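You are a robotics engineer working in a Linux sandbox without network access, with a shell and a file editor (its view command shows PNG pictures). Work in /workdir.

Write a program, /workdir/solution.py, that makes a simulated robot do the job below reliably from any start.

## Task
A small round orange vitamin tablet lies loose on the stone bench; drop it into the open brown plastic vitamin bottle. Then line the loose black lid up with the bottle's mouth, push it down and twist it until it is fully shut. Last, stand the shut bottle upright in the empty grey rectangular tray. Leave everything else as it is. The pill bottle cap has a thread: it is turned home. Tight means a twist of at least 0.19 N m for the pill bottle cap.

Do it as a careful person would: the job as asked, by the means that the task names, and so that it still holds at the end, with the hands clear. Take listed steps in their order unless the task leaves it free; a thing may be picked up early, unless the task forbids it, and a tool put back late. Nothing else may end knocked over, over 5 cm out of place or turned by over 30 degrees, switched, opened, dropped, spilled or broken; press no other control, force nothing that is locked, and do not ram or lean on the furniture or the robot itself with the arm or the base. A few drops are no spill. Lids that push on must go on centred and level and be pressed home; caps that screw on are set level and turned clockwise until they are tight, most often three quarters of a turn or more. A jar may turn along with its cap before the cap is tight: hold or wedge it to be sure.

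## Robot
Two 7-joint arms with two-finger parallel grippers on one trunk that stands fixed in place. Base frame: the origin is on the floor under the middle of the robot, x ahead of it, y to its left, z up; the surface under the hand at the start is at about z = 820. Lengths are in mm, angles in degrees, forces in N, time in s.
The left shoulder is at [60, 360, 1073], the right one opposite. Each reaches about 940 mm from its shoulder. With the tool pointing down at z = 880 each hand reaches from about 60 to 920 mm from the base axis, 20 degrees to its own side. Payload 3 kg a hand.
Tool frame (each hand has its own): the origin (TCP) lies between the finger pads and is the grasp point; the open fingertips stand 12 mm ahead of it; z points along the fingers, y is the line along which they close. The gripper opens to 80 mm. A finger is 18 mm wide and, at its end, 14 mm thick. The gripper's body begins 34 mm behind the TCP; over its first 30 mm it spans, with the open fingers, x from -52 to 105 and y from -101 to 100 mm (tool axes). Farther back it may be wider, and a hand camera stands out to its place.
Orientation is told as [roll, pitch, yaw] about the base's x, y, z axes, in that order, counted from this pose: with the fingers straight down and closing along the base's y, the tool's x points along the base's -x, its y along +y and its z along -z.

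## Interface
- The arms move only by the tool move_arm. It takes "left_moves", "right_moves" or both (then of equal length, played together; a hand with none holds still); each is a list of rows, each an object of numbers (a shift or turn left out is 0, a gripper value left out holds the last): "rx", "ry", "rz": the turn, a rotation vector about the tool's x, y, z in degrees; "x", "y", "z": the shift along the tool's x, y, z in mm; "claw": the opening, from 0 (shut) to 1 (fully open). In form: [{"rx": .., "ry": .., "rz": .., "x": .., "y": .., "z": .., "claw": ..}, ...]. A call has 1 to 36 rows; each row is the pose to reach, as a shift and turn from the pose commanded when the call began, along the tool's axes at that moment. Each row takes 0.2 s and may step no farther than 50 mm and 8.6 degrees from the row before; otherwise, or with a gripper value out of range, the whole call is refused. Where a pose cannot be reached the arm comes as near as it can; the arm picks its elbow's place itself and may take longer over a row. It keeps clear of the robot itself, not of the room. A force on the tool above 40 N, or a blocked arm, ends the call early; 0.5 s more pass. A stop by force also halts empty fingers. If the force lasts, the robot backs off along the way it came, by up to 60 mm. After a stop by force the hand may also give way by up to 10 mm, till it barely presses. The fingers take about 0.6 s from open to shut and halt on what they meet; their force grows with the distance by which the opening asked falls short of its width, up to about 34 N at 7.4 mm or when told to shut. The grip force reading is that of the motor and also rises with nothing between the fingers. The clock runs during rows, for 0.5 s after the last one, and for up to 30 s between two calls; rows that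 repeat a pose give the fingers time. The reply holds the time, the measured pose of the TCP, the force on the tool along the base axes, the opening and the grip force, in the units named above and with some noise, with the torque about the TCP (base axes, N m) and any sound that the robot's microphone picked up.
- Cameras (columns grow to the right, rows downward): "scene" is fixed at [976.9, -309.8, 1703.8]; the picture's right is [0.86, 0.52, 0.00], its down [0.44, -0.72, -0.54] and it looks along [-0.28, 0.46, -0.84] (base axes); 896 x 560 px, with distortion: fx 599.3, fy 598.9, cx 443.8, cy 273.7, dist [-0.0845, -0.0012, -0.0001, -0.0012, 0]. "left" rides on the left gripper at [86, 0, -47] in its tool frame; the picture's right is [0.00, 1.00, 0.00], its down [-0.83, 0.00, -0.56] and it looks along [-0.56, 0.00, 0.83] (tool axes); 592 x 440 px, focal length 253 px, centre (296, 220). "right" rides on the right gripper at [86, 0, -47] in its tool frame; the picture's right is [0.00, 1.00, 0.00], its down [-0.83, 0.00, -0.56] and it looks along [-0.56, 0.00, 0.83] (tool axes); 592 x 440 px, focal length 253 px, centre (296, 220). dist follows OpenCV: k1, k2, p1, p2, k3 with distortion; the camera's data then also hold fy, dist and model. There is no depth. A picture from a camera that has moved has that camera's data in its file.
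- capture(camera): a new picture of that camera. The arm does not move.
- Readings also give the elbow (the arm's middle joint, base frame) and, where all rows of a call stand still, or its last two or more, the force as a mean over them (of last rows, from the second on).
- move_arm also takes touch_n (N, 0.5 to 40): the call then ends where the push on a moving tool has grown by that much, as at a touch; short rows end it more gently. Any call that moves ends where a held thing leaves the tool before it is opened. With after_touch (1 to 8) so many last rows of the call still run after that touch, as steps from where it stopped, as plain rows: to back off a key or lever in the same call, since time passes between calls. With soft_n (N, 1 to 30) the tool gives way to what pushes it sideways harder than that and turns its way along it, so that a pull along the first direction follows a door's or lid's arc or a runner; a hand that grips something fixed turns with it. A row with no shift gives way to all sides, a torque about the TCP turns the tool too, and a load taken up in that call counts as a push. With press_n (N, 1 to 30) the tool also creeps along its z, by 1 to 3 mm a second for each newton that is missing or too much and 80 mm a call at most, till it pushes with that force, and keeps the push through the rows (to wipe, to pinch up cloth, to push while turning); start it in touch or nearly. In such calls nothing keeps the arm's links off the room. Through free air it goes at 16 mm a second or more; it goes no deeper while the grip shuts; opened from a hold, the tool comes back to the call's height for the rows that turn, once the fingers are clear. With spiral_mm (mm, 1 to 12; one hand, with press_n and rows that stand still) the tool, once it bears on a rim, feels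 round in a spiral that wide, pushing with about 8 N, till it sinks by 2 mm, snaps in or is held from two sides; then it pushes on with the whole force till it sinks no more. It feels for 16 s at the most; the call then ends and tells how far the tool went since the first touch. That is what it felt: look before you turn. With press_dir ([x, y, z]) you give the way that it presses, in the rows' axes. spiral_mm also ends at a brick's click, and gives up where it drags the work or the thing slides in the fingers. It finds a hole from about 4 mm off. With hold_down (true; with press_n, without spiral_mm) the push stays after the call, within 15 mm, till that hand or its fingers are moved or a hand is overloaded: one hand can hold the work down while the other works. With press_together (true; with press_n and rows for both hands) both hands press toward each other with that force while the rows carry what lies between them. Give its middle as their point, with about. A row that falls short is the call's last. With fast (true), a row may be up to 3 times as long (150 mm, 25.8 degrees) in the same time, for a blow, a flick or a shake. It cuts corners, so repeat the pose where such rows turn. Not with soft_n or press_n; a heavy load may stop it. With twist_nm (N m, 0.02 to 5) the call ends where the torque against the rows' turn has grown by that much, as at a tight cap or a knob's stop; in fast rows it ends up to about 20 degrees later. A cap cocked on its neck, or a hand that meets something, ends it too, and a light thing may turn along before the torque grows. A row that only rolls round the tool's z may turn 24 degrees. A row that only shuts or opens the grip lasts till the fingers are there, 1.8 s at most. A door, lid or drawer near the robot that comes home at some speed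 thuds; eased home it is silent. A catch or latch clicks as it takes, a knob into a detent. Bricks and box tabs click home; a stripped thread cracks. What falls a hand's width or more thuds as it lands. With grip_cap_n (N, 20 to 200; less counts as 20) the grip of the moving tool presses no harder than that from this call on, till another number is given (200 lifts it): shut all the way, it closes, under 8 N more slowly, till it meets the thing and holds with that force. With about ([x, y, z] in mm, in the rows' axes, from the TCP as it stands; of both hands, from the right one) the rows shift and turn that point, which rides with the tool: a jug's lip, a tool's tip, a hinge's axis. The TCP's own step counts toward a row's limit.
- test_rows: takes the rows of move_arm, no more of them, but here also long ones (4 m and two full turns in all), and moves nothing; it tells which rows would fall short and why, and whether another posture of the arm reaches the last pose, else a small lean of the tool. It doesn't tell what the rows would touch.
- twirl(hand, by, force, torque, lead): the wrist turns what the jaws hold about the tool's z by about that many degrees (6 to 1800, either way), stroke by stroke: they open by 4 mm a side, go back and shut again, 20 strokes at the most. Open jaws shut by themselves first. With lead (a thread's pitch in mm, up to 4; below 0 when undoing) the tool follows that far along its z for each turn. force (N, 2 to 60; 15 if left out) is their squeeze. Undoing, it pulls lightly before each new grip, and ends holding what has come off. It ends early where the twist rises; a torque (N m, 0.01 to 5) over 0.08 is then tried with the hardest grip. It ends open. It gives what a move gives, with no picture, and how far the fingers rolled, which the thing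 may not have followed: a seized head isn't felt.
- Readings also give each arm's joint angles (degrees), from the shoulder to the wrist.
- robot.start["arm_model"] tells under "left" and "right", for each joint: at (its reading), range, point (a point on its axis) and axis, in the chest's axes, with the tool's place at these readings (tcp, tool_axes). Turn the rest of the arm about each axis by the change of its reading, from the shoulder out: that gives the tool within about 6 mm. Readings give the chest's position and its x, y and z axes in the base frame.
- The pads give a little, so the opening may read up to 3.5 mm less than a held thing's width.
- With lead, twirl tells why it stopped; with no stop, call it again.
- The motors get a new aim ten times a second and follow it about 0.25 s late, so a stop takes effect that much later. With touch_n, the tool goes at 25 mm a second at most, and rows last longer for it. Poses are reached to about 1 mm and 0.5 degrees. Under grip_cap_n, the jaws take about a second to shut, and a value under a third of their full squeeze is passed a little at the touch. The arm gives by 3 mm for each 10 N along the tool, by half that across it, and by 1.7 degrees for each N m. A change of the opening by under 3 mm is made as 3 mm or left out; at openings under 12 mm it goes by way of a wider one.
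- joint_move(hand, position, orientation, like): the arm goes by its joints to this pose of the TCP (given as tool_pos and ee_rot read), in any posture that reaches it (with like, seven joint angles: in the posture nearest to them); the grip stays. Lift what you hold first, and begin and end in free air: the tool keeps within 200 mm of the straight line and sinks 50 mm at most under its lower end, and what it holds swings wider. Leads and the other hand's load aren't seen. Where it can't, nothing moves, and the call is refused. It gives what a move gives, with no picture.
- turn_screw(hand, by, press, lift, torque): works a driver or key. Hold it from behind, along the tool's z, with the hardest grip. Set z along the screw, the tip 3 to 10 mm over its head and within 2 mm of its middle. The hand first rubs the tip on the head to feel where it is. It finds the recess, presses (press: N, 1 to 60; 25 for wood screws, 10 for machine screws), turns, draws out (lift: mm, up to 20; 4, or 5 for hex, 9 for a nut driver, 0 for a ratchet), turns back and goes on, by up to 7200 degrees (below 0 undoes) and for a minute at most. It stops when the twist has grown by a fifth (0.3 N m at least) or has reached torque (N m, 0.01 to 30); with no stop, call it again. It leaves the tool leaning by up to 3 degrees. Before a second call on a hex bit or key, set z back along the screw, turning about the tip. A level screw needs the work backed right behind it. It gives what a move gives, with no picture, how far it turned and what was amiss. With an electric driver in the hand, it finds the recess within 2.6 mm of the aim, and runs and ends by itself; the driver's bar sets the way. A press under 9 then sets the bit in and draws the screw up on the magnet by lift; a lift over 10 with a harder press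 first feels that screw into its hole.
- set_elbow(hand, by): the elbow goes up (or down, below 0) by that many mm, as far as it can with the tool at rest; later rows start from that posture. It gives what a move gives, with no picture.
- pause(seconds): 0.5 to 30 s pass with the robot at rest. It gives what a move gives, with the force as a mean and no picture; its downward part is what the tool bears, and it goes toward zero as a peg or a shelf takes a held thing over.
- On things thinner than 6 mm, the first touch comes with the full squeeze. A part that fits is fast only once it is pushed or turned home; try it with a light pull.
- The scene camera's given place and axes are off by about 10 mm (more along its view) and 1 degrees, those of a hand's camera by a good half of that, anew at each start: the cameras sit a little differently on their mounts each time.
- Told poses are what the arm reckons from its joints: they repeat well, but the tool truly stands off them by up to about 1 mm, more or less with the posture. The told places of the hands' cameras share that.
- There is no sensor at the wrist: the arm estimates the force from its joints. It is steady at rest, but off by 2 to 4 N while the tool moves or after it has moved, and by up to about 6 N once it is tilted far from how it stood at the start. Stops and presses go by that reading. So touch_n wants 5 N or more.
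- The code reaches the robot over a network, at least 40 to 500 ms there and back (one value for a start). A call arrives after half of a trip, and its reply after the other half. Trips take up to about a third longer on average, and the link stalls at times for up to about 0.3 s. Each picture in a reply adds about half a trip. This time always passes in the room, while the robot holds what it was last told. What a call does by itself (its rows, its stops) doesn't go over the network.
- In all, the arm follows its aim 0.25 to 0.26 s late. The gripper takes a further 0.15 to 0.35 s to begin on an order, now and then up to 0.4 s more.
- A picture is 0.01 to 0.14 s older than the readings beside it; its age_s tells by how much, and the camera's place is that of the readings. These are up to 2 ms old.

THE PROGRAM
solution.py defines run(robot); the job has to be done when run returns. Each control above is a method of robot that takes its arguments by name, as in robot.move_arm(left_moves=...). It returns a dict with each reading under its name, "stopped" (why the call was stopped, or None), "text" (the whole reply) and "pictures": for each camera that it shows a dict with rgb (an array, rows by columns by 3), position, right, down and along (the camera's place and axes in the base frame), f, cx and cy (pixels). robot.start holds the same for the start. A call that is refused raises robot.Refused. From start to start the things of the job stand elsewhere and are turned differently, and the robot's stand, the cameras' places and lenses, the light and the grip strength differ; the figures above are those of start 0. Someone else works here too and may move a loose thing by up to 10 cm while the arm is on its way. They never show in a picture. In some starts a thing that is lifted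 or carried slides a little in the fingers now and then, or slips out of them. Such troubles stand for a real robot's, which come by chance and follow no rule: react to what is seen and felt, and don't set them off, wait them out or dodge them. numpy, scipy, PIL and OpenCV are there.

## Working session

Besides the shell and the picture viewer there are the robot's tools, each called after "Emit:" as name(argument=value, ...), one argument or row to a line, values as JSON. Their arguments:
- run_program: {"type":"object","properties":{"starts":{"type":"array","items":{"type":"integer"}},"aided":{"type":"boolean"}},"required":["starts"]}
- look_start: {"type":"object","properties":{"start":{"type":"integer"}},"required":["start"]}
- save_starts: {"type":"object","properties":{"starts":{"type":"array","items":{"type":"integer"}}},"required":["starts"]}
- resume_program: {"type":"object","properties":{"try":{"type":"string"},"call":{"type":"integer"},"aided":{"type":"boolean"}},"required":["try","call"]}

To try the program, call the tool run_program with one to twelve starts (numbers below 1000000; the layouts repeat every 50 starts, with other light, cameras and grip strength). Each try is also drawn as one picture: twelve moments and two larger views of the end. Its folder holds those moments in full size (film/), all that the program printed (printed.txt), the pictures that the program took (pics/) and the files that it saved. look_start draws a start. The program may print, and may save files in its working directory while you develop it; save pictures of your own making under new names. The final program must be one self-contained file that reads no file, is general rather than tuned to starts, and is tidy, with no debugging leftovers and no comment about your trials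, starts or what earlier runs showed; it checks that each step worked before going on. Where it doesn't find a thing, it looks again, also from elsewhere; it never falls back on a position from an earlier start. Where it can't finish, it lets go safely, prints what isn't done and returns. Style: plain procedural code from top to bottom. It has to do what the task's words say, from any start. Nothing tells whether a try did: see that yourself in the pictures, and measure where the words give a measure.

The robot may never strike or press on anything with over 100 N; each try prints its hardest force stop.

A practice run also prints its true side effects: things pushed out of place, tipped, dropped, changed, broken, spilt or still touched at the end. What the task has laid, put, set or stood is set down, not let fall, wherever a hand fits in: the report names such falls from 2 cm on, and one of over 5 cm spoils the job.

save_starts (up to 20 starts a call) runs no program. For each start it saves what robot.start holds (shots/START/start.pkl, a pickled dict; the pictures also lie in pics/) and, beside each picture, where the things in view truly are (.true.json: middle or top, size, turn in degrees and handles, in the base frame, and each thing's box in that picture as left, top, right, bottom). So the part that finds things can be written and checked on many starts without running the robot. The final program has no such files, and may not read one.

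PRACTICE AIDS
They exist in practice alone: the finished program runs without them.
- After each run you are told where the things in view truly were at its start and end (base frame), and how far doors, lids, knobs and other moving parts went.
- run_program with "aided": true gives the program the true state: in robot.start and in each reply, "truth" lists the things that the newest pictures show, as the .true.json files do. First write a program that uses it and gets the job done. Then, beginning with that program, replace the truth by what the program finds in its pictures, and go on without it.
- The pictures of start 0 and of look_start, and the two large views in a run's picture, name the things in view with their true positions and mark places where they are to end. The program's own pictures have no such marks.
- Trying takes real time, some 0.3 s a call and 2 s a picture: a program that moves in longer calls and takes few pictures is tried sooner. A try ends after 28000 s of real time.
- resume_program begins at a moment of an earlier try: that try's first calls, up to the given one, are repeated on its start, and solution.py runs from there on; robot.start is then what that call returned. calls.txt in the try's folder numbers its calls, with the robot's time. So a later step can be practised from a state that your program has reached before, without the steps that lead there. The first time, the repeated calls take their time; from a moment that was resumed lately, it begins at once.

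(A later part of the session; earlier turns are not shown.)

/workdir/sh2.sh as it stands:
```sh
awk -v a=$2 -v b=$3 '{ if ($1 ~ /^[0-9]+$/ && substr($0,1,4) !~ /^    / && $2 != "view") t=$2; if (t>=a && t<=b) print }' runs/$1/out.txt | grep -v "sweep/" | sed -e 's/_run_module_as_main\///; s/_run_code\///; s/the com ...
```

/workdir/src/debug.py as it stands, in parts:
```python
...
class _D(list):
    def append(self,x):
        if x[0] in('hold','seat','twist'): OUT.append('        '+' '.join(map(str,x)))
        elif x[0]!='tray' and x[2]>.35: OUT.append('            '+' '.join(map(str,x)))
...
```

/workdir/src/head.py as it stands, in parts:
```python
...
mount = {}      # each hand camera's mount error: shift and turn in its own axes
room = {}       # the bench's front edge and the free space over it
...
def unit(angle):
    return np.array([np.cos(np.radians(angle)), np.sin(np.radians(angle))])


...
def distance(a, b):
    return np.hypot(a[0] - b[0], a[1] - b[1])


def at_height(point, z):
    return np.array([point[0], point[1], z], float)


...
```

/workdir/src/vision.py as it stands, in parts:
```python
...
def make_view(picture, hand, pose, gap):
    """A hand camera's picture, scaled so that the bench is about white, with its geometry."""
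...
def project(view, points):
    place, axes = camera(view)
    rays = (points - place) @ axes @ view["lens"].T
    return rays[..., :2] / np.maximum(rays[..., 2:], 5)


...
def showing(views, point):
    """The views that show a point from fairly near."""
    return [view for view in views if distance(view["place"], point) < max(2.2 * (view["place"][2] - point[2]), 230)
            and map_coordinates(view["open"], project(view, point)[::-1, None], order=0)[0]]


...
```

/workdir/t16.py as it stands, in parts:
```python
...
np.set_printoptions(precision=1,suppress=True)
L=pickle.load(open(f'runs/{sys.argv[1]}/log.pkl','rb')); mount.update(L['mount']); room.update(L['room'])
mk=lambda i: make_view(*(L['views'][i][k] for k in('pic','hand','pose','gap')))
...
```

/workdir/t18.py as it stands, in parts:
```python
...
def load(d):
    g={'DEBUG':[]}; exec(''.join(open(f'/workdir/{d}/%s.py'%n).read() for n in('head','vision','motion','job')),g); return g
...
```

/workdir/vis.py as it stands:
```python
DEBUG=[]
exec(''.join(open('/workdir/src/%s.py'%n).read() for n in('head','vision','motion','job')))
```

Emit:
run_program(
  starts=[104,113,115,61,150,151,152,153,154,155,156,157],
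)

```text
start 104: the program ran to its end; ended at 253 s after 158 calls; force stops 0; side effects: none; picture: runs/034_start104/film.png
truly, at the start (base frame, mm): chewable tablet middle [767.0, -217.0, 823.0], turned -91.0 degrees; pill bottle middle [585.0, -114.0, 860.0], turned -100.0 degrees; unit2 drawer3 in tray top [694.0, 490.0, 824.0], turned -93.0 degrees; pill bottle cap middle [680.0, 130.0, 828.0], turned 90.0 degrees
truly, at the end (base frame, mm): pill bottle middle [694.0, 490.0, 864.0], turned -134.0 degrees; unit2 drawer3 in tray top [694.0, 490.0, 824.0], turned -93.0 degrees; pill bottle cap middle [694.0, 490.0, 899.0], turned -131.0 degrees; drawer tray middle [694.0, 490.0, 837.0], turned -93.0 degrees
truly, parts that move: cosmetics fridge door turns from 0 (shut) to 110 (open) degrees: 0 at the start, 0 to 0 on the way, 0 at the end; face care drawer slides from 0 (shut) to 390 (open) mm: 0 at the start, 0 to 0 on the way, 0 at the end; ultrasonic start button slides from 0 (shut) to 3 (open) mm: -0 at the start, -0 to -0 on the way, -0 at the end; hand care drawer slides from 0 (shut) to 390 (open) mm: 0 at the start, 0 to 0 on the way, 0 at the end; wax heat dial turns from 0 (shut) to 160 (open) degrees: 0 at the start, 0 to 0 on the way, 0 at the end; steamer switch turns from -10 (shut) to 10 (open) degrees: -10 at the start, -10 to -10 on the way, -10 at the end; mask drawer slides from 0 (shut) to 390 (open) mm: 0 at the start, 0 to 0 on the way, 0 at the end; foot care drawer slides from 0 (shut) to 390 (open) mm: 0 at the start, 0 to 0 on the way, 0 at the end
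83 ['heard: thud']
253 The shut bottle stands in the tray with the tablet in it.

start 113: the program ran to its end; ended at 215 s after 129 calls; force stops 0; side effects: none; picture: runs/034_start113/film.png
truly, at the start (base frame, mm): chewable tablet middle [797.0, -395.0, 823.0], turned -118.0 degrees; pill bottle middle [648.0, -110.0, 860.0], turned 120.0 degrees; unit2 drawer3 in tray top [651.0, 331.0, 824.0], turned 124.0 degrees; pill bottle cap middle [680.0, 30.0, 828.0], turned 90.0 degrees; drawer tray middle [651.0, 331.0, 837.0], turned 124.0 degrees
truly, at the end (base frame, mm): pill bottle middle [650.0, 332.0, 864.0], turned 105.0 degrees; unit2 drawer3 in tray top [651.0, 331.0, 824.0], turned 124.0 degrees; pill bottle cap middle [650.0, 332.0, 899.0], turned -102.0 degrees; drawer tray middle [651.0, 331.0, 837.0], turned 124.0 degrees
truly, parts that move: face care drawer slides from 0 (shut) to 390 (open) mm: 0 at the start, 0 to 0 on the way, 0 at the end; cosmetics fridge door turns from 0 (shut) to 110 (open) degrees: 0 at the start, 0 to 0 on the way, 0 at the end; hand care drawer slides from 0 (shut) to 390 (open) mm: 0 at the start, 0 to 0 on the way, 0 at the end; steamer switch turns from -10 (shut) to 10 (open) degrees: -10 at the start, -10 to -10 on the way, -10 at the end; lipstick drawer slides from 0 (shut) to 390 (open) mm: 0 at the start, 0 to 0 on the way, 0 at the end; ultrasonic start button slides from 0 (shut) to 3 (open) mm: -0 at the start, -0 to -0 on the way, -0 at the end; wax heat dial turns from 0 (shut) to 160 (open) degrees: 0 at the start, 0 to 0 on the way, 0 at the end
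64 ['heard: thud']
215 The shut bottle stands in the tray with the tablet in it.

start 115: the program ran to its end; ended at 279 s after 149 calls; force stops 0; side effects: none; picture: runs/034_start115/film.png
truly, at the start (base frame, mm): chewable tablet middle [648.0, -25.0, 823.0], turned 171.0 degrees; pill bottle middle [791.0, -32.0, 860.0], turned -52.0 degrees; unit2 drawer3 in tray top [763.0, 275.0, 824.0], turned -99.0 degrees; pill bottle cap middle [730.0, 80.0, 828.0], turned 90.0 degrees; drawer tray middle [763.0, 275.0, 837.0], turned -99.0 degrees
truly, at the end (base frame, mm): pill bottle middle [761.0, 276.0, 864.0], turned -76.0 degrees; unit2 drawer3 in tray top [763.0, 275.0, 824.0], turned -99.0 degrees; pill bottle cap middle [761.0, 276.0, 899.0], turned -97.0 degrees; drawer tray middle [763.0, 275.0, 837.0], turned -99.0 degrees
truly, parts that move: face care drawer slides from 0 (shut) to 390 (open) mm: 0 at the start, 0 to 0 on the way, 0 at the end; cosmetics fridge door turns from 0 (shut) to 110 (open) degrees: 0 at the start, 0 to 0 on the way, 0 at the end; lipstick drawer slides from 0 (shut) to 390 (open) mm: 0 at the start, 0 to 0 on the way, 0 at the end; hand care drawer slides from 0 (shut) to 390 (open) mm: 0 at the start, 0 to 0 on the way, 0 at the end; wax heat dial turns from 0 (shut) to 160 (open) degrees: 0 at the start, 0 to 0 on the way, 0 at the end; steamer switch turns from -10 (shut) to 10 (open) degrees: -10 at the start, -10 to -10 on the way, -10 at the end; wax warmer lid turns from 0 (shut) to 105 (open) degrees: -0 at the start, -0 to -0 on the way, -0 at the end; foot care drawer slides from 0 (shut) to 390 (open) mm: 0 at the start, 0 to 0 on the way, 0 at the end
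279 The shut bottle stands in the tray with the tablet in it.

start 61: the program ran to its end; ended at 428 s after 256 calls; force stops 0; side effects: none; picture: runs/034_start61/film.png
truly, at the start (base frame, mm): chewable tablet middle [729.0, -232.0, 823.0], turned 97.0 degrees; pill bottle middle [790.0, 182.0, 860.0], turned 24.0 degrees; unit2 drawer3 in tray top [696.0, 410.0, 824.0], turned 94.0 degrees; drawer tray middle [696.0, 410.0, 837.0], turned 94.0 degrees; pill bottle cap middle [680.0, 130.0, 828.0], turned 90.0 degrees
truly, at the end (base frame, mm): pill bottle middle [696.0, 410.0, 864.0], turned 174.0 degrees; unit2 drawer3 in tray top [696.0, 410.0, 824.0], turned 94.0 degrees; pill bottle cap middle [696.0, 410.0, 899.0], turned 77.0 degrees; drawer tray middle [696.0, 410.0, 837.0], turned 94.0 degrees
truly, parts that move: cosmetics fridge door turns from 0 (shut) to 110 (open) degrees: 0 at the start, 0 to 0 on the way, 0 at the end; face care drawer slides from 0 (shut) to 390 (open) mm: 0 at the start, 0 to 0 on the way, 0 at the end; ultrasonic start button slides from 0 (shut) to 3 (open) mm: -0 at the start, -0 to -0 on the way, -0 at the end; hand care drawer slides from 0 (shut) to 390 (open) mm: 0 at the start, 0 to 0 on the way, 0 at the end; wax heat dial turns from 0 (shut) to 160 (open) degrees: 0 at the start, 0 to 0 on the way, 0 at the end; steamer switch turns from -10 (shut) to 10 (open) degrees: -10 at the start, -10 to -10 on the way, -10 at the end; lipstick drawer slides from 0 (shut) to 390 (open) mm: 0 at the start, 0 to 0 on the way, 0 at the end
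299 ['stopped in row 8 (left hand): the held thing left the tool; the commanded pose is now the measured one']
299 Setback: the bottle slipped out of the fingers
428 The shut bottle stands in the tray with the tablet in it.

start 150: the program ran to its end; ended at 275 s after 147 calls; force stops 0; side effects: none; picture: runs/034_start150/film.png
truly, at the start (base frame, mm): chewable tablet middle [752.0, -198.0, 823.0], turned 65.0 degrees; pill bottle middle [842.0, 38.0, 860.0], turned 172.0 degrees; unit2 drawer3 in tray top [769.0, 433.0, 824.0], turned 35.0 degrees; drawer tray middle [769.0, 433.0, 837.0], turned 35.0 degrees
truly, at the end (base frame, mm): pill bottle middle [768.0, 435.0, 864.0], turned 147.0 degrees; unit2 drawer3 in tray top [769.0, 433.0, 824.0], turned 35.0 degrees; pill bottle cap middle [768.0, 435.0, 899.0], turned -97.0 degrees; drawer tray middle [769.0, 433.0, 837.0], turned 35.0 degrees
truly, parts that move: face care drawer slides from 0 (shut) to 390 (open) mm: 0 at the start, 0 to 0 on the way, 0 at the end; cosmetics fridge door turns from 0 (shut) to 110 (open) degrees: 0 at the start, 0 to 0 on the way, 0 at the end; lipstick drawer slides from 0 (shut) to 390 (open) mm: 0 at the start, 0 to 0 on the way, 0 at the end; hand care drawer slides from 0 (shut) to 390 (open) mm: 0 at the start, 0 to 0 on the way, 0 at the end; wax heat dial turns from 0 (shut) to 160 (open) degrees: 0 at the start, 0 to 0 on the way, 0 at the end; wax warmer lid turns from 0 (shut) to 105 (open) degrees: -0 at the start, -0 to -0 on the way, -0 at the end; steamer switch turns from -10 (shut) to 10 (open) degrees: -10 at the start, -10 to -10 on the way, -10 at the end; foot care drawer slides from 0 (shut) to 390 (open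) mm: 0 at the start, 0 to 0 on the way, 0 at the end
275 The shut bottle stands in the tray with the tablet in it.

start 151: the program ran to its end; ended at 216 s after 140 calls; force stops 0; side effects: none; picture: runs/034_start151/film.png
truly, at the start (base frame, mm): chewable tablet middle [578.0, -367.0, 823.0], turned 59.0 degrees; pill bottle middle [618.0, -62.0, 860.0], turned 104.0 degrees; unit2 drawer3 in tray top [745.0, 449.0, 824.0], turned -3.0 degrees; pill bottle cap middle [680.0, 80.0, 828.0], turned 90.0 degrees
truly, at the end (base frame, mm): pill bottle middle [745.0, 448.0, 864.0], turned 68.0 degrees; unit2 drawer3 in tray top [745.0, 449.0, 824.0], turned -3.0 degrees; pill bottle cap middle [745.0, 448.0, 899.0], turned -122.0 degrees; drawer tray middle [745.0, 449.0, 837.0], turned -3.0 degrees
truly, parts that move: cosmetics fridge door turns from 0 (shut) to 110 (open) degrees: 0 at the start, 0 to 0 on the way, 0 at the end; face care drawer slides from 0 (shut) to 390 (open) mm: 0 at the start, 0 to 0 on the way, 0 at the end; steamer switch turns from -10 (shut) to 10 (open) degrees: -10 at the start, -10 to -10 on the way, -10 at the end; ultrasonic start button slides from 0 (shut) to 3 (open) mm: -0 at the start, -0 to -0 on the way, -0 at the end; lipstick drawer slides from 0 (shut) to 390 (open) mm: 0 at the start, 0 to 0 on the way, 0 at the end; hand care drawer slides from 0 (shut) to 390 (open) mm: 0 at the start, 0 to 0 on the way, 0 at the end; wax heat dial turns from 0 (shut) to 160 (open) degrees: 0 at the start, 0 to 0 on the way, 0 at the end; mask drawer slides from 0 (shut) to 390 (open) mm: 0 at the start, 0 to 0 on the way, 0 at the end
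216 The shut bottle stands in the tray with the tablet in it.

start 152: the program ran to its end; ended at 258 s after 163 calls; force stops 0; side effects: none; picture: runs/034_start152/film.png
truly, at the start (base frame, mm): chewable tablet middle [837.0, -372.0, 823.0], turned -121.0 degrees; pill bottle middle [639.0, -111.0, 860.0], turned 70.0 degrees; unit2 drawer3 in tray top [708.0, 462.0, 824.0], turned -73.0 degrees; pill bottle cap middle [680.0, 80.0, 828.0], turned 90.0 degrees; drawer tray middle [708.0, 462.0, 837.0], turned -73.0 degrees
truly, at the end (base frame, mm): pill bottle middle [709.0, 462.0, 864.0], turned 7.0 degrees; unit2 drawer3 in tray top [708.0, 462.0, 824.0], turned -73.0 degrees; pill bottle cap middle [709.0, 462.0, 899.0], turned -156.0 degrees; drawer tray middle [708.0, 462.0, 837.0], turned -73.0 degrees
truly, parts that move: cosmetics fridge door turns from 0 (shut) to 110 (open) degrees: 0 at the start, 0 to 0 on the way, 0 at the end; face care drawer slides from 0 (shut) to 390 (open) mm: 0 at the start, 0 to 0 on the way, 0 at the end; steamer switch turns from -10 (shut) to 10 (open) degrees: -10 at the start, -10 to -10 on the way, -10 at the end; ultrasonic start button slides from 0 (shut) to 3 (open) mm: -0 at the start, -0 to -0 on the way, -0 at the end; lipstick drawer slides from 0 (shut) to 390 (open) mm: 0 at the start, 0 to 0 on the way, 0 at the end; hand care drawer slides from 0 (shut) to 390 (open) mm: 0 at the start, 0 to 0 on the way, 0 at the end; wax heat dial turns from 0 (shut) to 160 (open) degrees: 0 at the start, 0 to 0 on the way, 0 at the end; sanitiser button slides from 0 (shut) to 3 (open) mm: -0 at the start, -0 to -0 on the way, -0 at the end
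258 The shut bottle stands in the tray with the tablet in it.

start 153: the program ran to its end; ended at 295 s after 183 calls; force stops 0; side effects: none; picture: runs/034_start153/film.png
truly, at the start (base frame, mm): chewable tablet middle [831.0, -488.0, 823.0], turned -148.0 degrees; pill bottle middle [830.0, -154.0, 860.0], turned -17.0 degrees; unit2 drawer3 in tray top [701.0, 186.0, 824.0], turned -169.0 degrees; drawer tray middle [701.0, 186.0, 837.0], turned -169.0 degrees; pill bottle cap middle [730.0, 30.0, 828.0], turned 90.0 degrees; wax pot middle [960.0, 50.0, 856.0], turned -90.0 degrees; wax spatula middle [960.0, 140.0, 821.0], turned 93.0 degrees; bangle middle [962.0, 252.0, 831.0], turned 90.0 degrees; ring middle [938.0, 309.0, 828.0], turned 90.0 degrees; trinket dish middle [960.0, 280.0, 829.0], turned 94.0 degrees
truly, at the end (base frame, mm): pill bottle middle [702.0, 185.0, 864.0], turned -73.0 degrees; unit2 drawer3 in tray top [701.0, 186.0, 824.0], turned -169.0 degrees; pill bottle cap middle [702.0, 185.0, 899.0], turned -78.0 degrees; drawer tray middle [701.0, 186.0, 837.0], turned -169.0 degrees
truly, parts that move: face care drawer slides from 0 (shut) to 390 (open) mm: 0 at the start, 0 to 0 on the way, 0 at the end; hand care drawer slides from 0 (shut) to 390 (open) mm: 0 at the start, 0 to 0 on the way, 0 at the end; lipstick drawer slides from 0 (shut) to 390 (open) mm: 0 at the start, 0 to 0 on the way, 0 at the end; steamer switch turns from -10 (shut) to 10 (open) degrees: -10 at the start, -10 to -10 on the way, -10 at the end; wax heat dial turns from 0 (shut) to 160 (open) degrees: 0 at the start, 0 to 0 on the way, 0 at the end; steamer lid turns from 0 (shut) to 105 (open) degrees: -0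 at the start, -0 to -0 on the way, -0 at the end; wax warmer lid turns from 0 (shut) to 105 (open) degrees: -0 at the start, -0 to -0 on the way, -0 at the end; foot care drawer slides from 0 (shut) to 390 (open) mm: 0 at the start, 0 to 0 on the way, 0 at the end
53 ['stopped in row 4 (right hand): the held thing left the tool; the commanded pose is now the measured one']
53 Setback: the bottle slipped out of the fingers
295 The shut bottle stands in the tray with the tablet in it.

start 154: the program ran to its end; ended at 280 s after 178 calls; force stops 0; side effects: none; picture: runs/034_start154/film.png
truly, at the start (base frame, mm): chewable tablet middle [767.0, -217.0, 823.0], turned -91.0 degrees; pill bottle middle [585.0, -114.0, 860.0], turned -100.0 degrees; unit2 drawer3 in tray top [694.0, 490.0, 824.0], turned -93.0 degrees; pill bottle cap middle [680.0, 130.0, 828.0], turned 90.0 degrees
truly, at the end (base frame, mm): pill bottle middle [692.0, 490.0, 864.0], turned -162.0 degrees; unit2 drawer3 in tray top [694.0, 490.0, 824.0], turned -93.0 degrees; pill bottle cap middle [692.0, 490.0, 899.0], turned -154.0 degrees; drawer tray middle [694.0, 490.0, 837.0], turned -93.0 degrees
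truly, parts that move: cosmetics fridge door turns from 0 (shut) to 110 (open) degrees: 0 at the start, 0 to 0 on the way, 0 at the end; face care drawer slides from 0 (shut) to 390 (open) mm: 0 at the start, 0 to 0 on the way, 0 at the end; ultrasonic start button slides from 0 (shut) to 3 (open) mm: -0 at the start, -0 to -0 on the way, -0 at the end; hand care drawer slides from 0 (shut) to 390 (open) mm: 0 at the start, 0 to 0 on the way, 0 at the end; wax heat dial turns from 0 (shut) to 160 (open) degrees: 0 at the start, 0 to 0 on the way, 0 at the end; steamer switch turns from -10 (shut) to 10 (open) degrees: -10 at the start, -10 to -10 on the way, -10 at the end; steamer lid turns from 0 (shut) to 105 (open) degrees: -0 at the start, -0 to -0 on the way, -0 at the end; foot care drawer slides from 0 (shut) to 390 (open) mm: 0 at the start, 0 to 0 on the way, 0 at the end
280 The shut bottle stands in the tray with the tablet in it.

start 155: the program ran to its end; ended at 271 s after 156 calls; force stops 0; side effects: none; picture: runs/034_start155/film.png
truly, at the start (base frame, mm): chewable tablet middle [573.0, -390.0, 823.0], turned 158.0 degrees; pill bottle middle [632.0, -110.0, 860.0], turned -63.0 degrees; unit2 drawer3 in tray top [669.0, 255.0, 824.0], turned 51.0 degrees; drawer tray middle [669.0, 255.0, 837.0], turned 51.0 degrees; pill bottle cap middle [680.0, 80.0, 828.0], turned 90.0 degrees; wax pot middle [910.0, 100.0, 856.0], turned -90.0 degrees; wax spatula middle [910.0, 190.0, 821.0], turned 93.0 degrees; bangle middle [912.0, 302.0, 831.0], turned 90.0 degrees; ring middle [888.0, 359.0, 828.0], turned 90.0 degrees
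truly, at the end (base frame, mm): pill bottle middle [670.0, 254.0, 864.0], turned -109.0 degrees; unit2 drawer3 in tray top [669.0, 255.0, 824.0], turned 51.0 degrees; pill bottle cap middle [670.0, 254.0, 899.0], turned -137.0 degrees; drawer tray middle [669.0, 255.0, 837.0], turned 51.0 degrees
truly, parts that move: cosmetics fridge door turns from 0 (shut) to 110 (open) degrees: 0 at the start, 0 to 0 on the way, 0 at the end; face care drawer slides from 0 (shut) to 390 (open) mm: 0 at the start, 0 to 0 on the way, 0 at the end; steamer switch turns from -10 (shut) to 10 (open) degrees: -10 at the start, -10 to -10 on the way, -10 at the end; ultrasonic start button slides from 0 (shut) to 3 (open) mm: -0 at the start, -0 to -0 on the way, -0 at the end; lipstick drawer slides from 0 (shut) to 390 (open) mm: 0 at the start, 0 to 0 on the way, 0 at the end; hand care drawer slides from 0 (shut) to 390 (open) mm: 0 at the start, 0 to 0 on the way, 0 at the end; wax heat dial turns from 0 (shut) to 160 (open) degrees: 0 at the start, 0 to 0 on the way, 0 at the end; mask drawer slides from 0 (shut) to 390 (open) mm: 0 at the start, 0 to 0 on the way, 0 at the end
69 ['heard: thud']
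271 The shut bottle stands in the tray with the tablet in it.

start 156: the program ran to its end; ended at 309 s after 146 calls; force stops 0; side effects: none; picture: runs/034_start156/film.png
truly, at the start (base frame, mm): chewable tablet middle [777.0, -377.0, 823.0], turned -85.0 degrees; pill bottle middle [598.0, -196.0, 860.0], turned -89.0 degrees; unit2 drawer3 in tray top [696.0, 217.0, 824.0], turned -69.0 degrees; pill bottle cap middle [680.0, 80.0, 828.0], turned 90.0 degrees; drawer tray middle [696.0, 217.0, 837.0], turned -69.0 degrees; serum bottle dropper middle [910.0, -360.0, 893.0], turned -100.0 degrees
truly, at the end (base frame, mm): pill bottle middle [697.0, 217.0, 864.0], turned -106.0 degrees; unit2 drawer3 in tray top [696.0, 217.0, 824.0], turned -69.0 degrees; pill bottle cap middle [697.0, 217.0, 899.0], turned -106.0 degrees; drawer tray middle [696.0, 217.0, 837.0], turned -69.0 degrees
truly, parts that move: cosmetics fridge door turns from 0 (shut) to 110 (open) degrees: 0 at the start, 0 to 0 on the way, 0 at the end; face care drawer slides from 0 (shut) to 390 (open) mm: 0 at the start, 0 to 0 on the way, 0 at the end; steamer switch turns from -10 (shut) to 10 (open) degrees: -10 at the start, -10 to -10 on the way, -10 at the end; ultrasonic start button slides from 0 (shut) to 3 (open) mm: -0 at the start, -0 to -0 on the way, -0 at the end; lipstick drawer slides from 0 (shut) to 390 (open) mm: 0 at the start, 0 to 0 on the way, 0 at the end; hand care drawer slides from 0 (shut) to 390 (open) mm: 0 at the start, 0 to 0 on the way, 0 at the end; wax heat dial turns from 0 (shut) to 160 (open) degrees: 0 at the start, 0 to 0 on the way, 0 at the end; steamer lid turns from 0 (shut) to 105 (open) degrees: -0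 at the start, -0 to -0 on the way, -0 at the end
308 The shut bottle stands in the tray with the tablet in it.

start 157: the program ran to its end; ended at 228 s after 128 calls; force stops 0; side effects: none; picture: runs/034_start157/film.png
truly, at the start (base frame, mm): chewable tablet middle [719.0, -228.0, 823.0], turned 42.0 degrees; pill bottle middle [642.0, -51.0, 860.0], turned -37.0 degrees; unit2 drawer3 in tray top [666.0, 334.0, 824.0], turned 36.0 degrees; drawer tray middle [666.0, 334.0, 837.0], turned 36.0 degrees; pill bottle cap middle [680.0, 80.0, 828.0], turned 90.0 degrees
truly, at the end (base frame, mm): pill bottle middle [666.0, 334.0, 864.0], turned -54.0 degrees; unit2 drawer3 in tray top [666.0, 334.0, 824.0], turned 36.0 degrees; pill bottle cap middle [666.0, 334.0, 899.0], turned -85.0 degrees; drawer tray middle [666.0, 334.0, 837.0], turned 36.0 degrees
truly, parts that move: cosmetics fridge door turns from 0 (shut) to 110 (open) degrees: 0 at the start, 0 to 0 on the way, 0 at the end; face care drawer slides from 0 (shut) to 390 (open) mm: 0 at the start, 0 to 0 on the way, 0 at the end; steamer switch turns from -10 (shut) to 10 (open) degrees: -10 at the start, -10 to -10 on the way, -10 at the end; lipstick drawer slides from 0 (shut) to 390 (open) mm: 0 at the start, 0 to 0 on the way, 0 at the end; hand care drawer slides from 0 (shut) to 390 (open) mm: 0 at the start, 0 to 0 on the way, 0 at the end; ultrasonic start button slides from 0 (shut) to 3 (open) mm: -0 at the start, -0 to -0 on the way, -0 at the end; wax heat dial turns from 0 (shut) to 160 (open) degrees: 0 at the start, 0 to 0 on the way, 0 at the end
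228 The shut bottle stands in the tray with the tablet in it.
```

```bash
cd /workdir && cat turned.py; python3 turned.py 034_start104,-100,-134,-131 034_start113,120,105,-102 034_start115,-52,-76,-97 034_start61,24,174,77 034_start150,172,147,-97 034_start151,104,68,-122 034_start152,70,7,-156 034_start153,-17,-73,-78 034_start154,-100,-162,-154 034_start155,-63,-109,-137 034_start156,-89,-106,-106 034_start157,-37,-54,-85; for r in runs/034_*; do echo $r $(grep "  twist " $r/out.txt | awk '{print $3}' | tr '\n' ' ') $(grep "  seat" $r/out.txt); done
```

```text
"""usage: turned.py run bottle0 bottle1 cap1 [cap0] ...: how far the cap was turned on the bottle"""
import sys,re,pickle,numpy as np
for a in sys.argv[1:]:
    run,b0,b1,c1,*c0=a.split(','); b0,b1,c1=map(float,(b0,b1,c1)); c0=float(c0[0]) if c0 else 90
    txt=open(f'runs/{run}/out.txt').read().split('\n')
    rel=c0-b0; y1=None; name=None
    yaw=lambda l: float(re.search(r'\] \[ *(-?[\d.]+)',l).group(1))
    for l in txt:
        if l.startswith('        find ') and ' in 1 ' in l: name=l.split()[1]
        if 'pick/grasp/set_jaws' in l or 'close_on/grasp/set_jaws' in l: y1=yaw(l); nm=name
        if ('set_down/set_jaws' in l or 'set_down/let_go/set_jaws' in l) and y1 is not None: rel+=(yaw(l)-y1)*{'cap':1,'bottle':-1}.get(nm,0); y1=None
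        if 'put_cap_on/set_jaws' in l or 'screw_on/set_jaws' in l: rel+=yaw(l)-y1; break
    print(run,'turned',round((rel-(c1-b1))%360),'twists',' '.join(l.split()[2] for l in txt if l.strip().startswith('twist')))
034_start104 turned 274 twists -0.09 0.02 0.21 0.09 0.2 0.22 0.18 0.3 0.38 0.38 0.41 0.46 0.37 0.3 0.79 0.97
034_start113 turned 270 twists 0.04 0.22 0.19 0.33 0.41 0.53 0.56 1.06
034_start115 turned 271 twists 0.15 0.17 0.25 0.26 0.22 0.36 0.33 0.32 0.32 0.47 0.74 0.84
034_start61 turned 261 twists 0.12 0.16 0.07 0.11 0.12 0.24 0.31 0.17 0.24 0.19 0.13 0.07 0.24 0.35 0.31 0.41 0.52 0.48 0.29 0.46 0.37 0.3 0.46 0.56 0.36 0.26 0.04 0.11 0.32 0.43 0.54 0.45 0.37 0.46 0.3 0.27 0.4 0.46 0.62 0.25 0.22 0.29 0.27 0.4 0.44 0.5 0.46 0.51
034_start150 turned 270 twists 0.2 0.17 0.25 0.3 0.38 0.43 0.42 0.58 0.59 0.59
034_start151 turned 268 twists 0.09 0.07 0.16 0.21 0.21 0.23 0.31 0.4 0.43 0.28 0.25 0.21 0.35 0.59 0.63 0.51
034_start152 turned 272 twists 0.17 0.2 0.11 0.19 0.32 0.37 0.36 0.33 0.21 0.21 0.25 0.29 0.51 0.58 0.47 0.24 0.23 0.36 0.43 0.57 0.56 0.49 0.46 0.49 0.4 0.32 0.3 0.14 0.14 0.38 0.56 0.46 0.56 0.57 0.62
034_start153 turned 234 twists 0.01 0.13 0.17 0.25 0.32 0.39 0.4 0.57 0.64 0.58
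034_start154 turned 269 twists 0.2 0.16 0.2 0.27 0.35 0.32 0.31 0.41 0.62 0.45 0.38 0.28 0.27 0.33 0.4 0.35 0.42 0.51 0.48 0.58 0.4 0.41 0.53 0.49 0.44 0.54 0.29 0.46 0.51 0.48 0.39 0.51 0.56 0.63
034_start155 turned 270 twists -0.0 0.09 0.1 0.16 0.1 0.21 0.27 0.28 0.5 0.26 0.26 0.24 0.4 0.32 0.32 0.4 0.07 0.29 0.58 0.47 0.45 0.45 0.42 0.46 0.21 0.55 0.48 0.55 0.67
034_start156 turned 270 twists 0.17 0.37 0.39 0.35 0.36 0.38 0.39 0.64 0.52 0.51
034_start157 turned 271 twists 0.03 0.0 0.01 0.05 0.19 0.23 0.24 0.68 0.78
runs/034_start104 -0.09 0.02 0.21 0.09 0.2 0.22 0.18 0.3 0.38 0.38 0.41 0.46 0.37 0.3 0.79 0.97 seat [ 0.6 -0.8 0.4] seat spiral [ 3.9 2.4 -8.3]
runs/034_start113 0.04 0.22 0.19 0.33 0.41 0.53 0.56 1.06 seat [-0.3 0.3 -9.2]
runs/034_start115 0.15 0.17 0.25 0.26 0.22 0.36 0.33 0.32 0.32 0.47 0.74 0.84 seat [ 0.4 0.4 -9.5]
runs/034_start150 0.2 0.17 0.25 0.3 0.38 0.43 0.42 0.58 0.59 0.59 seat [-0.5 -0.8 -9. ]
runs/034_start151 0.09 0.07 0.16 0.21 0.21 0.23 0.31 0.4 0.43 0.28 0.25 0.21 0.35 0.59 0.63 0.51 seat [ 0.1 -0.6 -9.1]
runs/034_start152 0.17 0.2 0.11 0.19 0.32 0.37 0.36 0.33 0.21 0.21 0.25 0.29 0.51 0.58 0.47 0.24 0.23 0.36 0.43 0.57 0.56 0.49 0.46 0.49 0.4 0.32 0.3 0.14 0.14 0.38 0.56 0.46 0.56 0.57 0.62 seat [ 0.1 -0.1 -5.6] seat spiral [ 1. -3.1 -11.8]
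runs/034_start153 0.01 0.13 0.17 0.25 0.32 0.39 0.4 0.57 0.64 0.58 seat [ 0. -0.2 -1.2] seat spiral [ 1.4 3. -10.2]
runs/034_start154 0.2 0.16 0.2 0.27 0.35 0.32 0.31 0.41 0.62 0.45 0.38 0.28 0.27 0.33 0.4 0.35 0.42 0.51 0.48 0.58 0.4 0.41 0.53 0.49 0.44 0.54 0.29 0.46 0.51 0.48 0.39 0.51 0.56 0.63 seat [-0.3 -0.3 -8.9]
runs/034_start155 -0.0 0.09 0.1 0.16 0.1 0.21 0.27 0.28 0.5 0.26 0.26 0.24 0.4 0.32 0.32 0.4 0.07 0.29 0.58 0.47 0.45 0.45 0.42 0.46 0.21 0.55 0.48 0.55 0.67 seat [ 0.4 -0.2 -8.8]
runs/034_start156 0.17 0.37 0.39 0.35 0.36 0.38 0.39 0.64 0.52 0.51 seat [ 0.5 0.1 -9. ]
runs/034_start157 0.03 0.0 0.01 0.05 0.19 0.23 0.24 0.68 0.78 seat [ 0.5 -0. -9.3]
runs/034_start61 0.12 0.16 0.07 0.11 0.12 0.24 0.31 0.17 0.24 0.19 0.13 0.07 0.24 0.35 0.31 0.41 0.52 0.48 0.29 0.46 0.37 0.3 0.46 0.56 0.36 0.26 0.04 0.11 0.32 0.43 0.54 0.45 0.37 0.46 0.3 0.27 0.4 0.46 0.62 0.25 0.22 0.29 0.27 0.4 0.44 0.5 0.46 0.51 seat [-0.4 0.1 -8.7]
```

View /workdir/runs/034_start153/film.png

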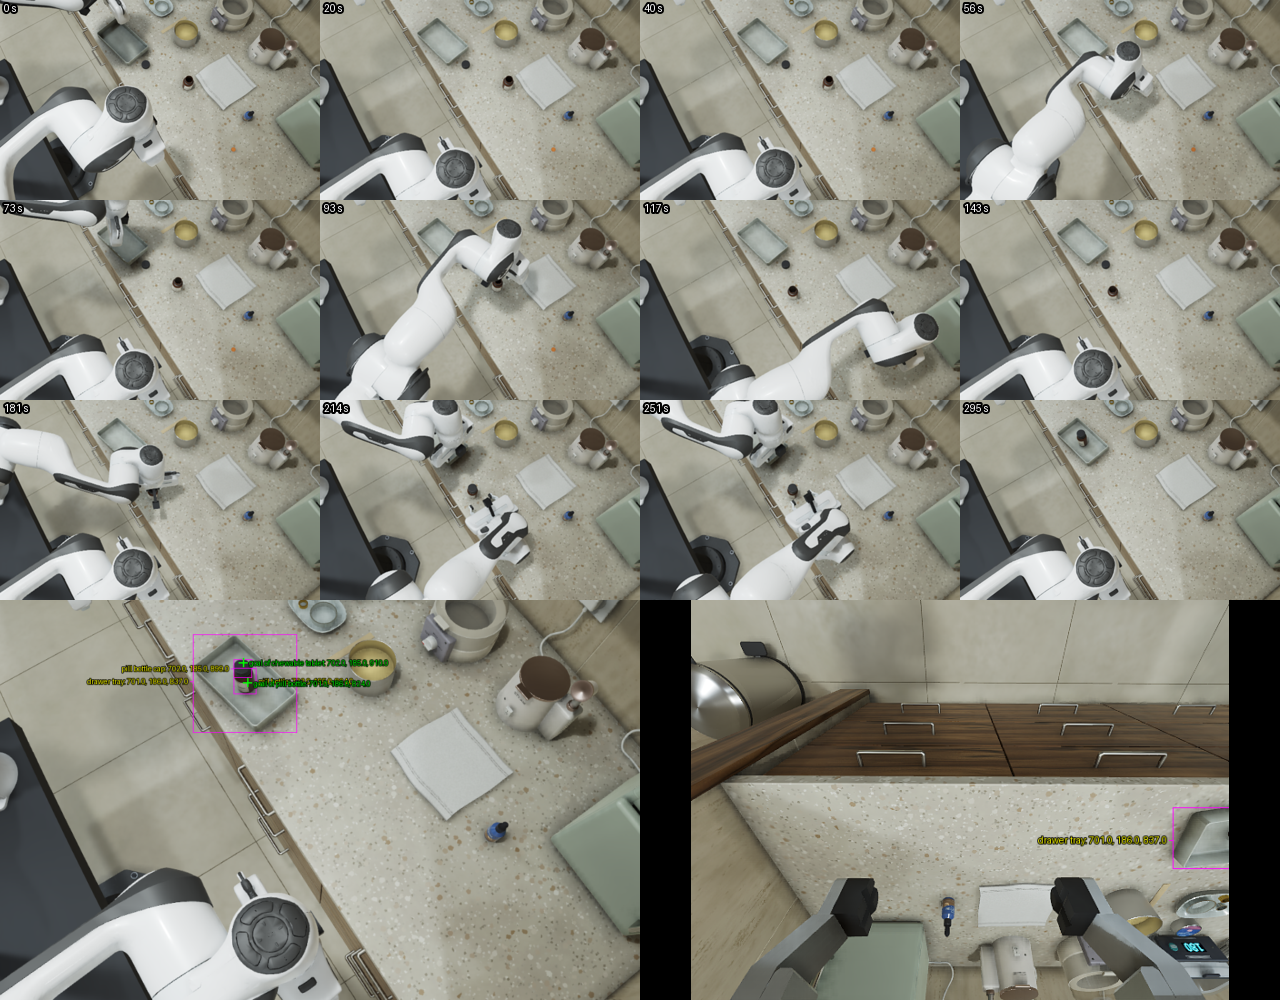

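```bash
cd /workdir && cat > t19.py <<'E'
"""unwrap the bottle's body from all the views that show it standing, per view"""
import pickle,sys
from vis import *
L=pickle.load(open(f'runs/{sys.argv[1]}/log.pkl','rb')); mount.update(L['mount']); room.update(L['room'])
out=[]
for i,v in enumerate(L['views']):
    k=next((w['known']['bottle'] for w in L['views'][i:] if 'bottle' in w['known']),None)
    if k is None or len(k)>2 or any(h['name']=='bottle' for h in v['held'].values()): continue
    view=make_view(v['pic'],v['hand'],v['pose'],v['gap'])
    if not showing([view],at_height(k,850)) or distance(view['place'],k)<70: continue
    a=np.arange(0,360,.5); z=np.arange(875,822,-1.)
    P=np.dstack([np.broadcast_to(k[0]+21.9*unit(a)[0],(len(z),720)),np.broadcast_to(k[1]+21.9*unit(a)[1],(len(z),720)),np.broadcast_to(z[:,None],(len(z),720))])
    px=project(view,P).astype(np.float32); im=cv2.remap(v['pic']['rgb'],px[...,0],px[...,1],cv2.INTER_LINEAR)
    im[:,((view['place'][:2]-k)@unit(a))<30]=0
    cv2.putText(im,str(i),(2,14),0,.5,(255,255,0),1); im[:,::60]=(0,120,0); out.append(im)
cv2.imwrite('v/a.png',np.vstack(out)[...,::-1])
E
python3 t19.py 034_start153; sh sh2.sh 034_start153 40 112 120 | grep -v "^            \|park" | head -40
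```

```text
 24   42.7 pick/home_in/travel r [822.6, -156.8, 1000.2] [18.  4.] w64.0 g0.0 q[12 50  5 54 -4 72 -2] 
 25   43.6 pick/home_in/travel r [822.4, -157.0, 989.9] [18.  4.] w64.0 g0.0 q[12 50  5 56 -4 70 -2] 
 26 view 10 right
        find bottle in 1 -> [ 830.  -154.3]
 27   45.0 pick/home_in/travel r [826.8, -155.3, 936.3] [19.  4.] w64.0 g0.0 q[12 54  5 57 -4 66 -2] 
 28 view 11 right
        find bottle in 1 -> [ 830.4 -154.1]
 29   48.4 shift/pick/close_on r [830.0, -154.5, 877.7] [18.  4.] w64.0 g0.1 q[12 59  5 57 -4 61 -2] 
 30   50.5 close_on/grasp/set_jaws r [830.1, -154.4, 877.8] [18.  4.] w42.2 g19.4 q[12 59  5 57 -4 61 -2] 
 31   51.7 shift/carry_low/carry r [830.0, -154.0, 893.2] [18.  4.] w42.2 g18.8 q[12 57  5 57 -4 62 -2] 
 32   52.9 shift/carry_low/carry r [747.0, -129.6, 893.5] [18.  4.] w34.0 g0.1 q[14 40  5 88 -5 48  3] ['stopped in row 
>>> Setback: the bottle slipped out of the fingers
 33   54.3 free_hands/withdraw/set_jaws r [747.1, -130.0, 893.9] [18.  4.] w59.4 g0.0 q[14 40  5 87 -5 48  3] 
 34   55.6 free_hands/withdraw/back_off r [743.5, -130.5, 938.4] [18.  4.] w59.4 g0.0 q[14 36  6 88 -4 52  3] 
 35   56.8 free_hands/withdraw r [743.4, -130.7, 998.5] [18.  4.] w59.4 g0.1 q[14 32  6 84 -4 59  2] 
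 38 view 12 left
 40 view 13 left
 42 view 14 left
 44 view 15 left
 46 view 16 left
 49 view 17 right
 51 view 18 right
 53 view 19 right
 55 view 20 right
 57 view 21 right
        find tray in 10 -> [700.  186.  100.5]
        find bottle in 10 -> [ 788.6 -135.3]
        find cap in 10 -> [730.6  30.2]
        find tablet in 10 -> [ 831.5 -488.3]
 58   92.6 pick/home_in/travel r [788.4, -136.1, 999.7] [20.  0.] w64.0 g0.0 q[13 45  7 61 -5 74  0] 
 59   93.6 pick/home_in/travel r [788.9, -134.9, 990.5] [20.  0.] w64.0 g0.0 q[13 46  7 62 -5 72  0] 
 60 view 22 right
        find bottle in 1 -> [ 788.5 -135.2]
 61   95.0 pick/home_in/travel r [788.6, -135.4, 935.3] [20. -0.] w64.0 g0.0 q[13 48  6 66 -6 66  0] 
 62 view 23 right
        find bottle in 1 -> [ 788.6 -135.1]
 63   98.3 shift/pick/close_on r [788.5, -135.0, 878.8] [20.  0.] w64.0 g0.1 q[13 52  6 68 -6 60  0] 
 64  100.3 close_on/grasp/set_jaws r [788.4, -135.0, 878.8] [20.  0.] w41.6 g18.1 q[13 52  6 68 -6 60  0] 
 65  101.5 shift/carry_low/carry r [788.4, -135.3, 893.4] [20.  0.] w41.6 g18.6 q[13 51  6 68 -6 62  0] 
 66  103.2 shift/carry_low/carry r [680.0, -109.9, 894.1] [20. -0.] w41.6 g19.0 q[15 33  8 99 -6 49  6] 
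```

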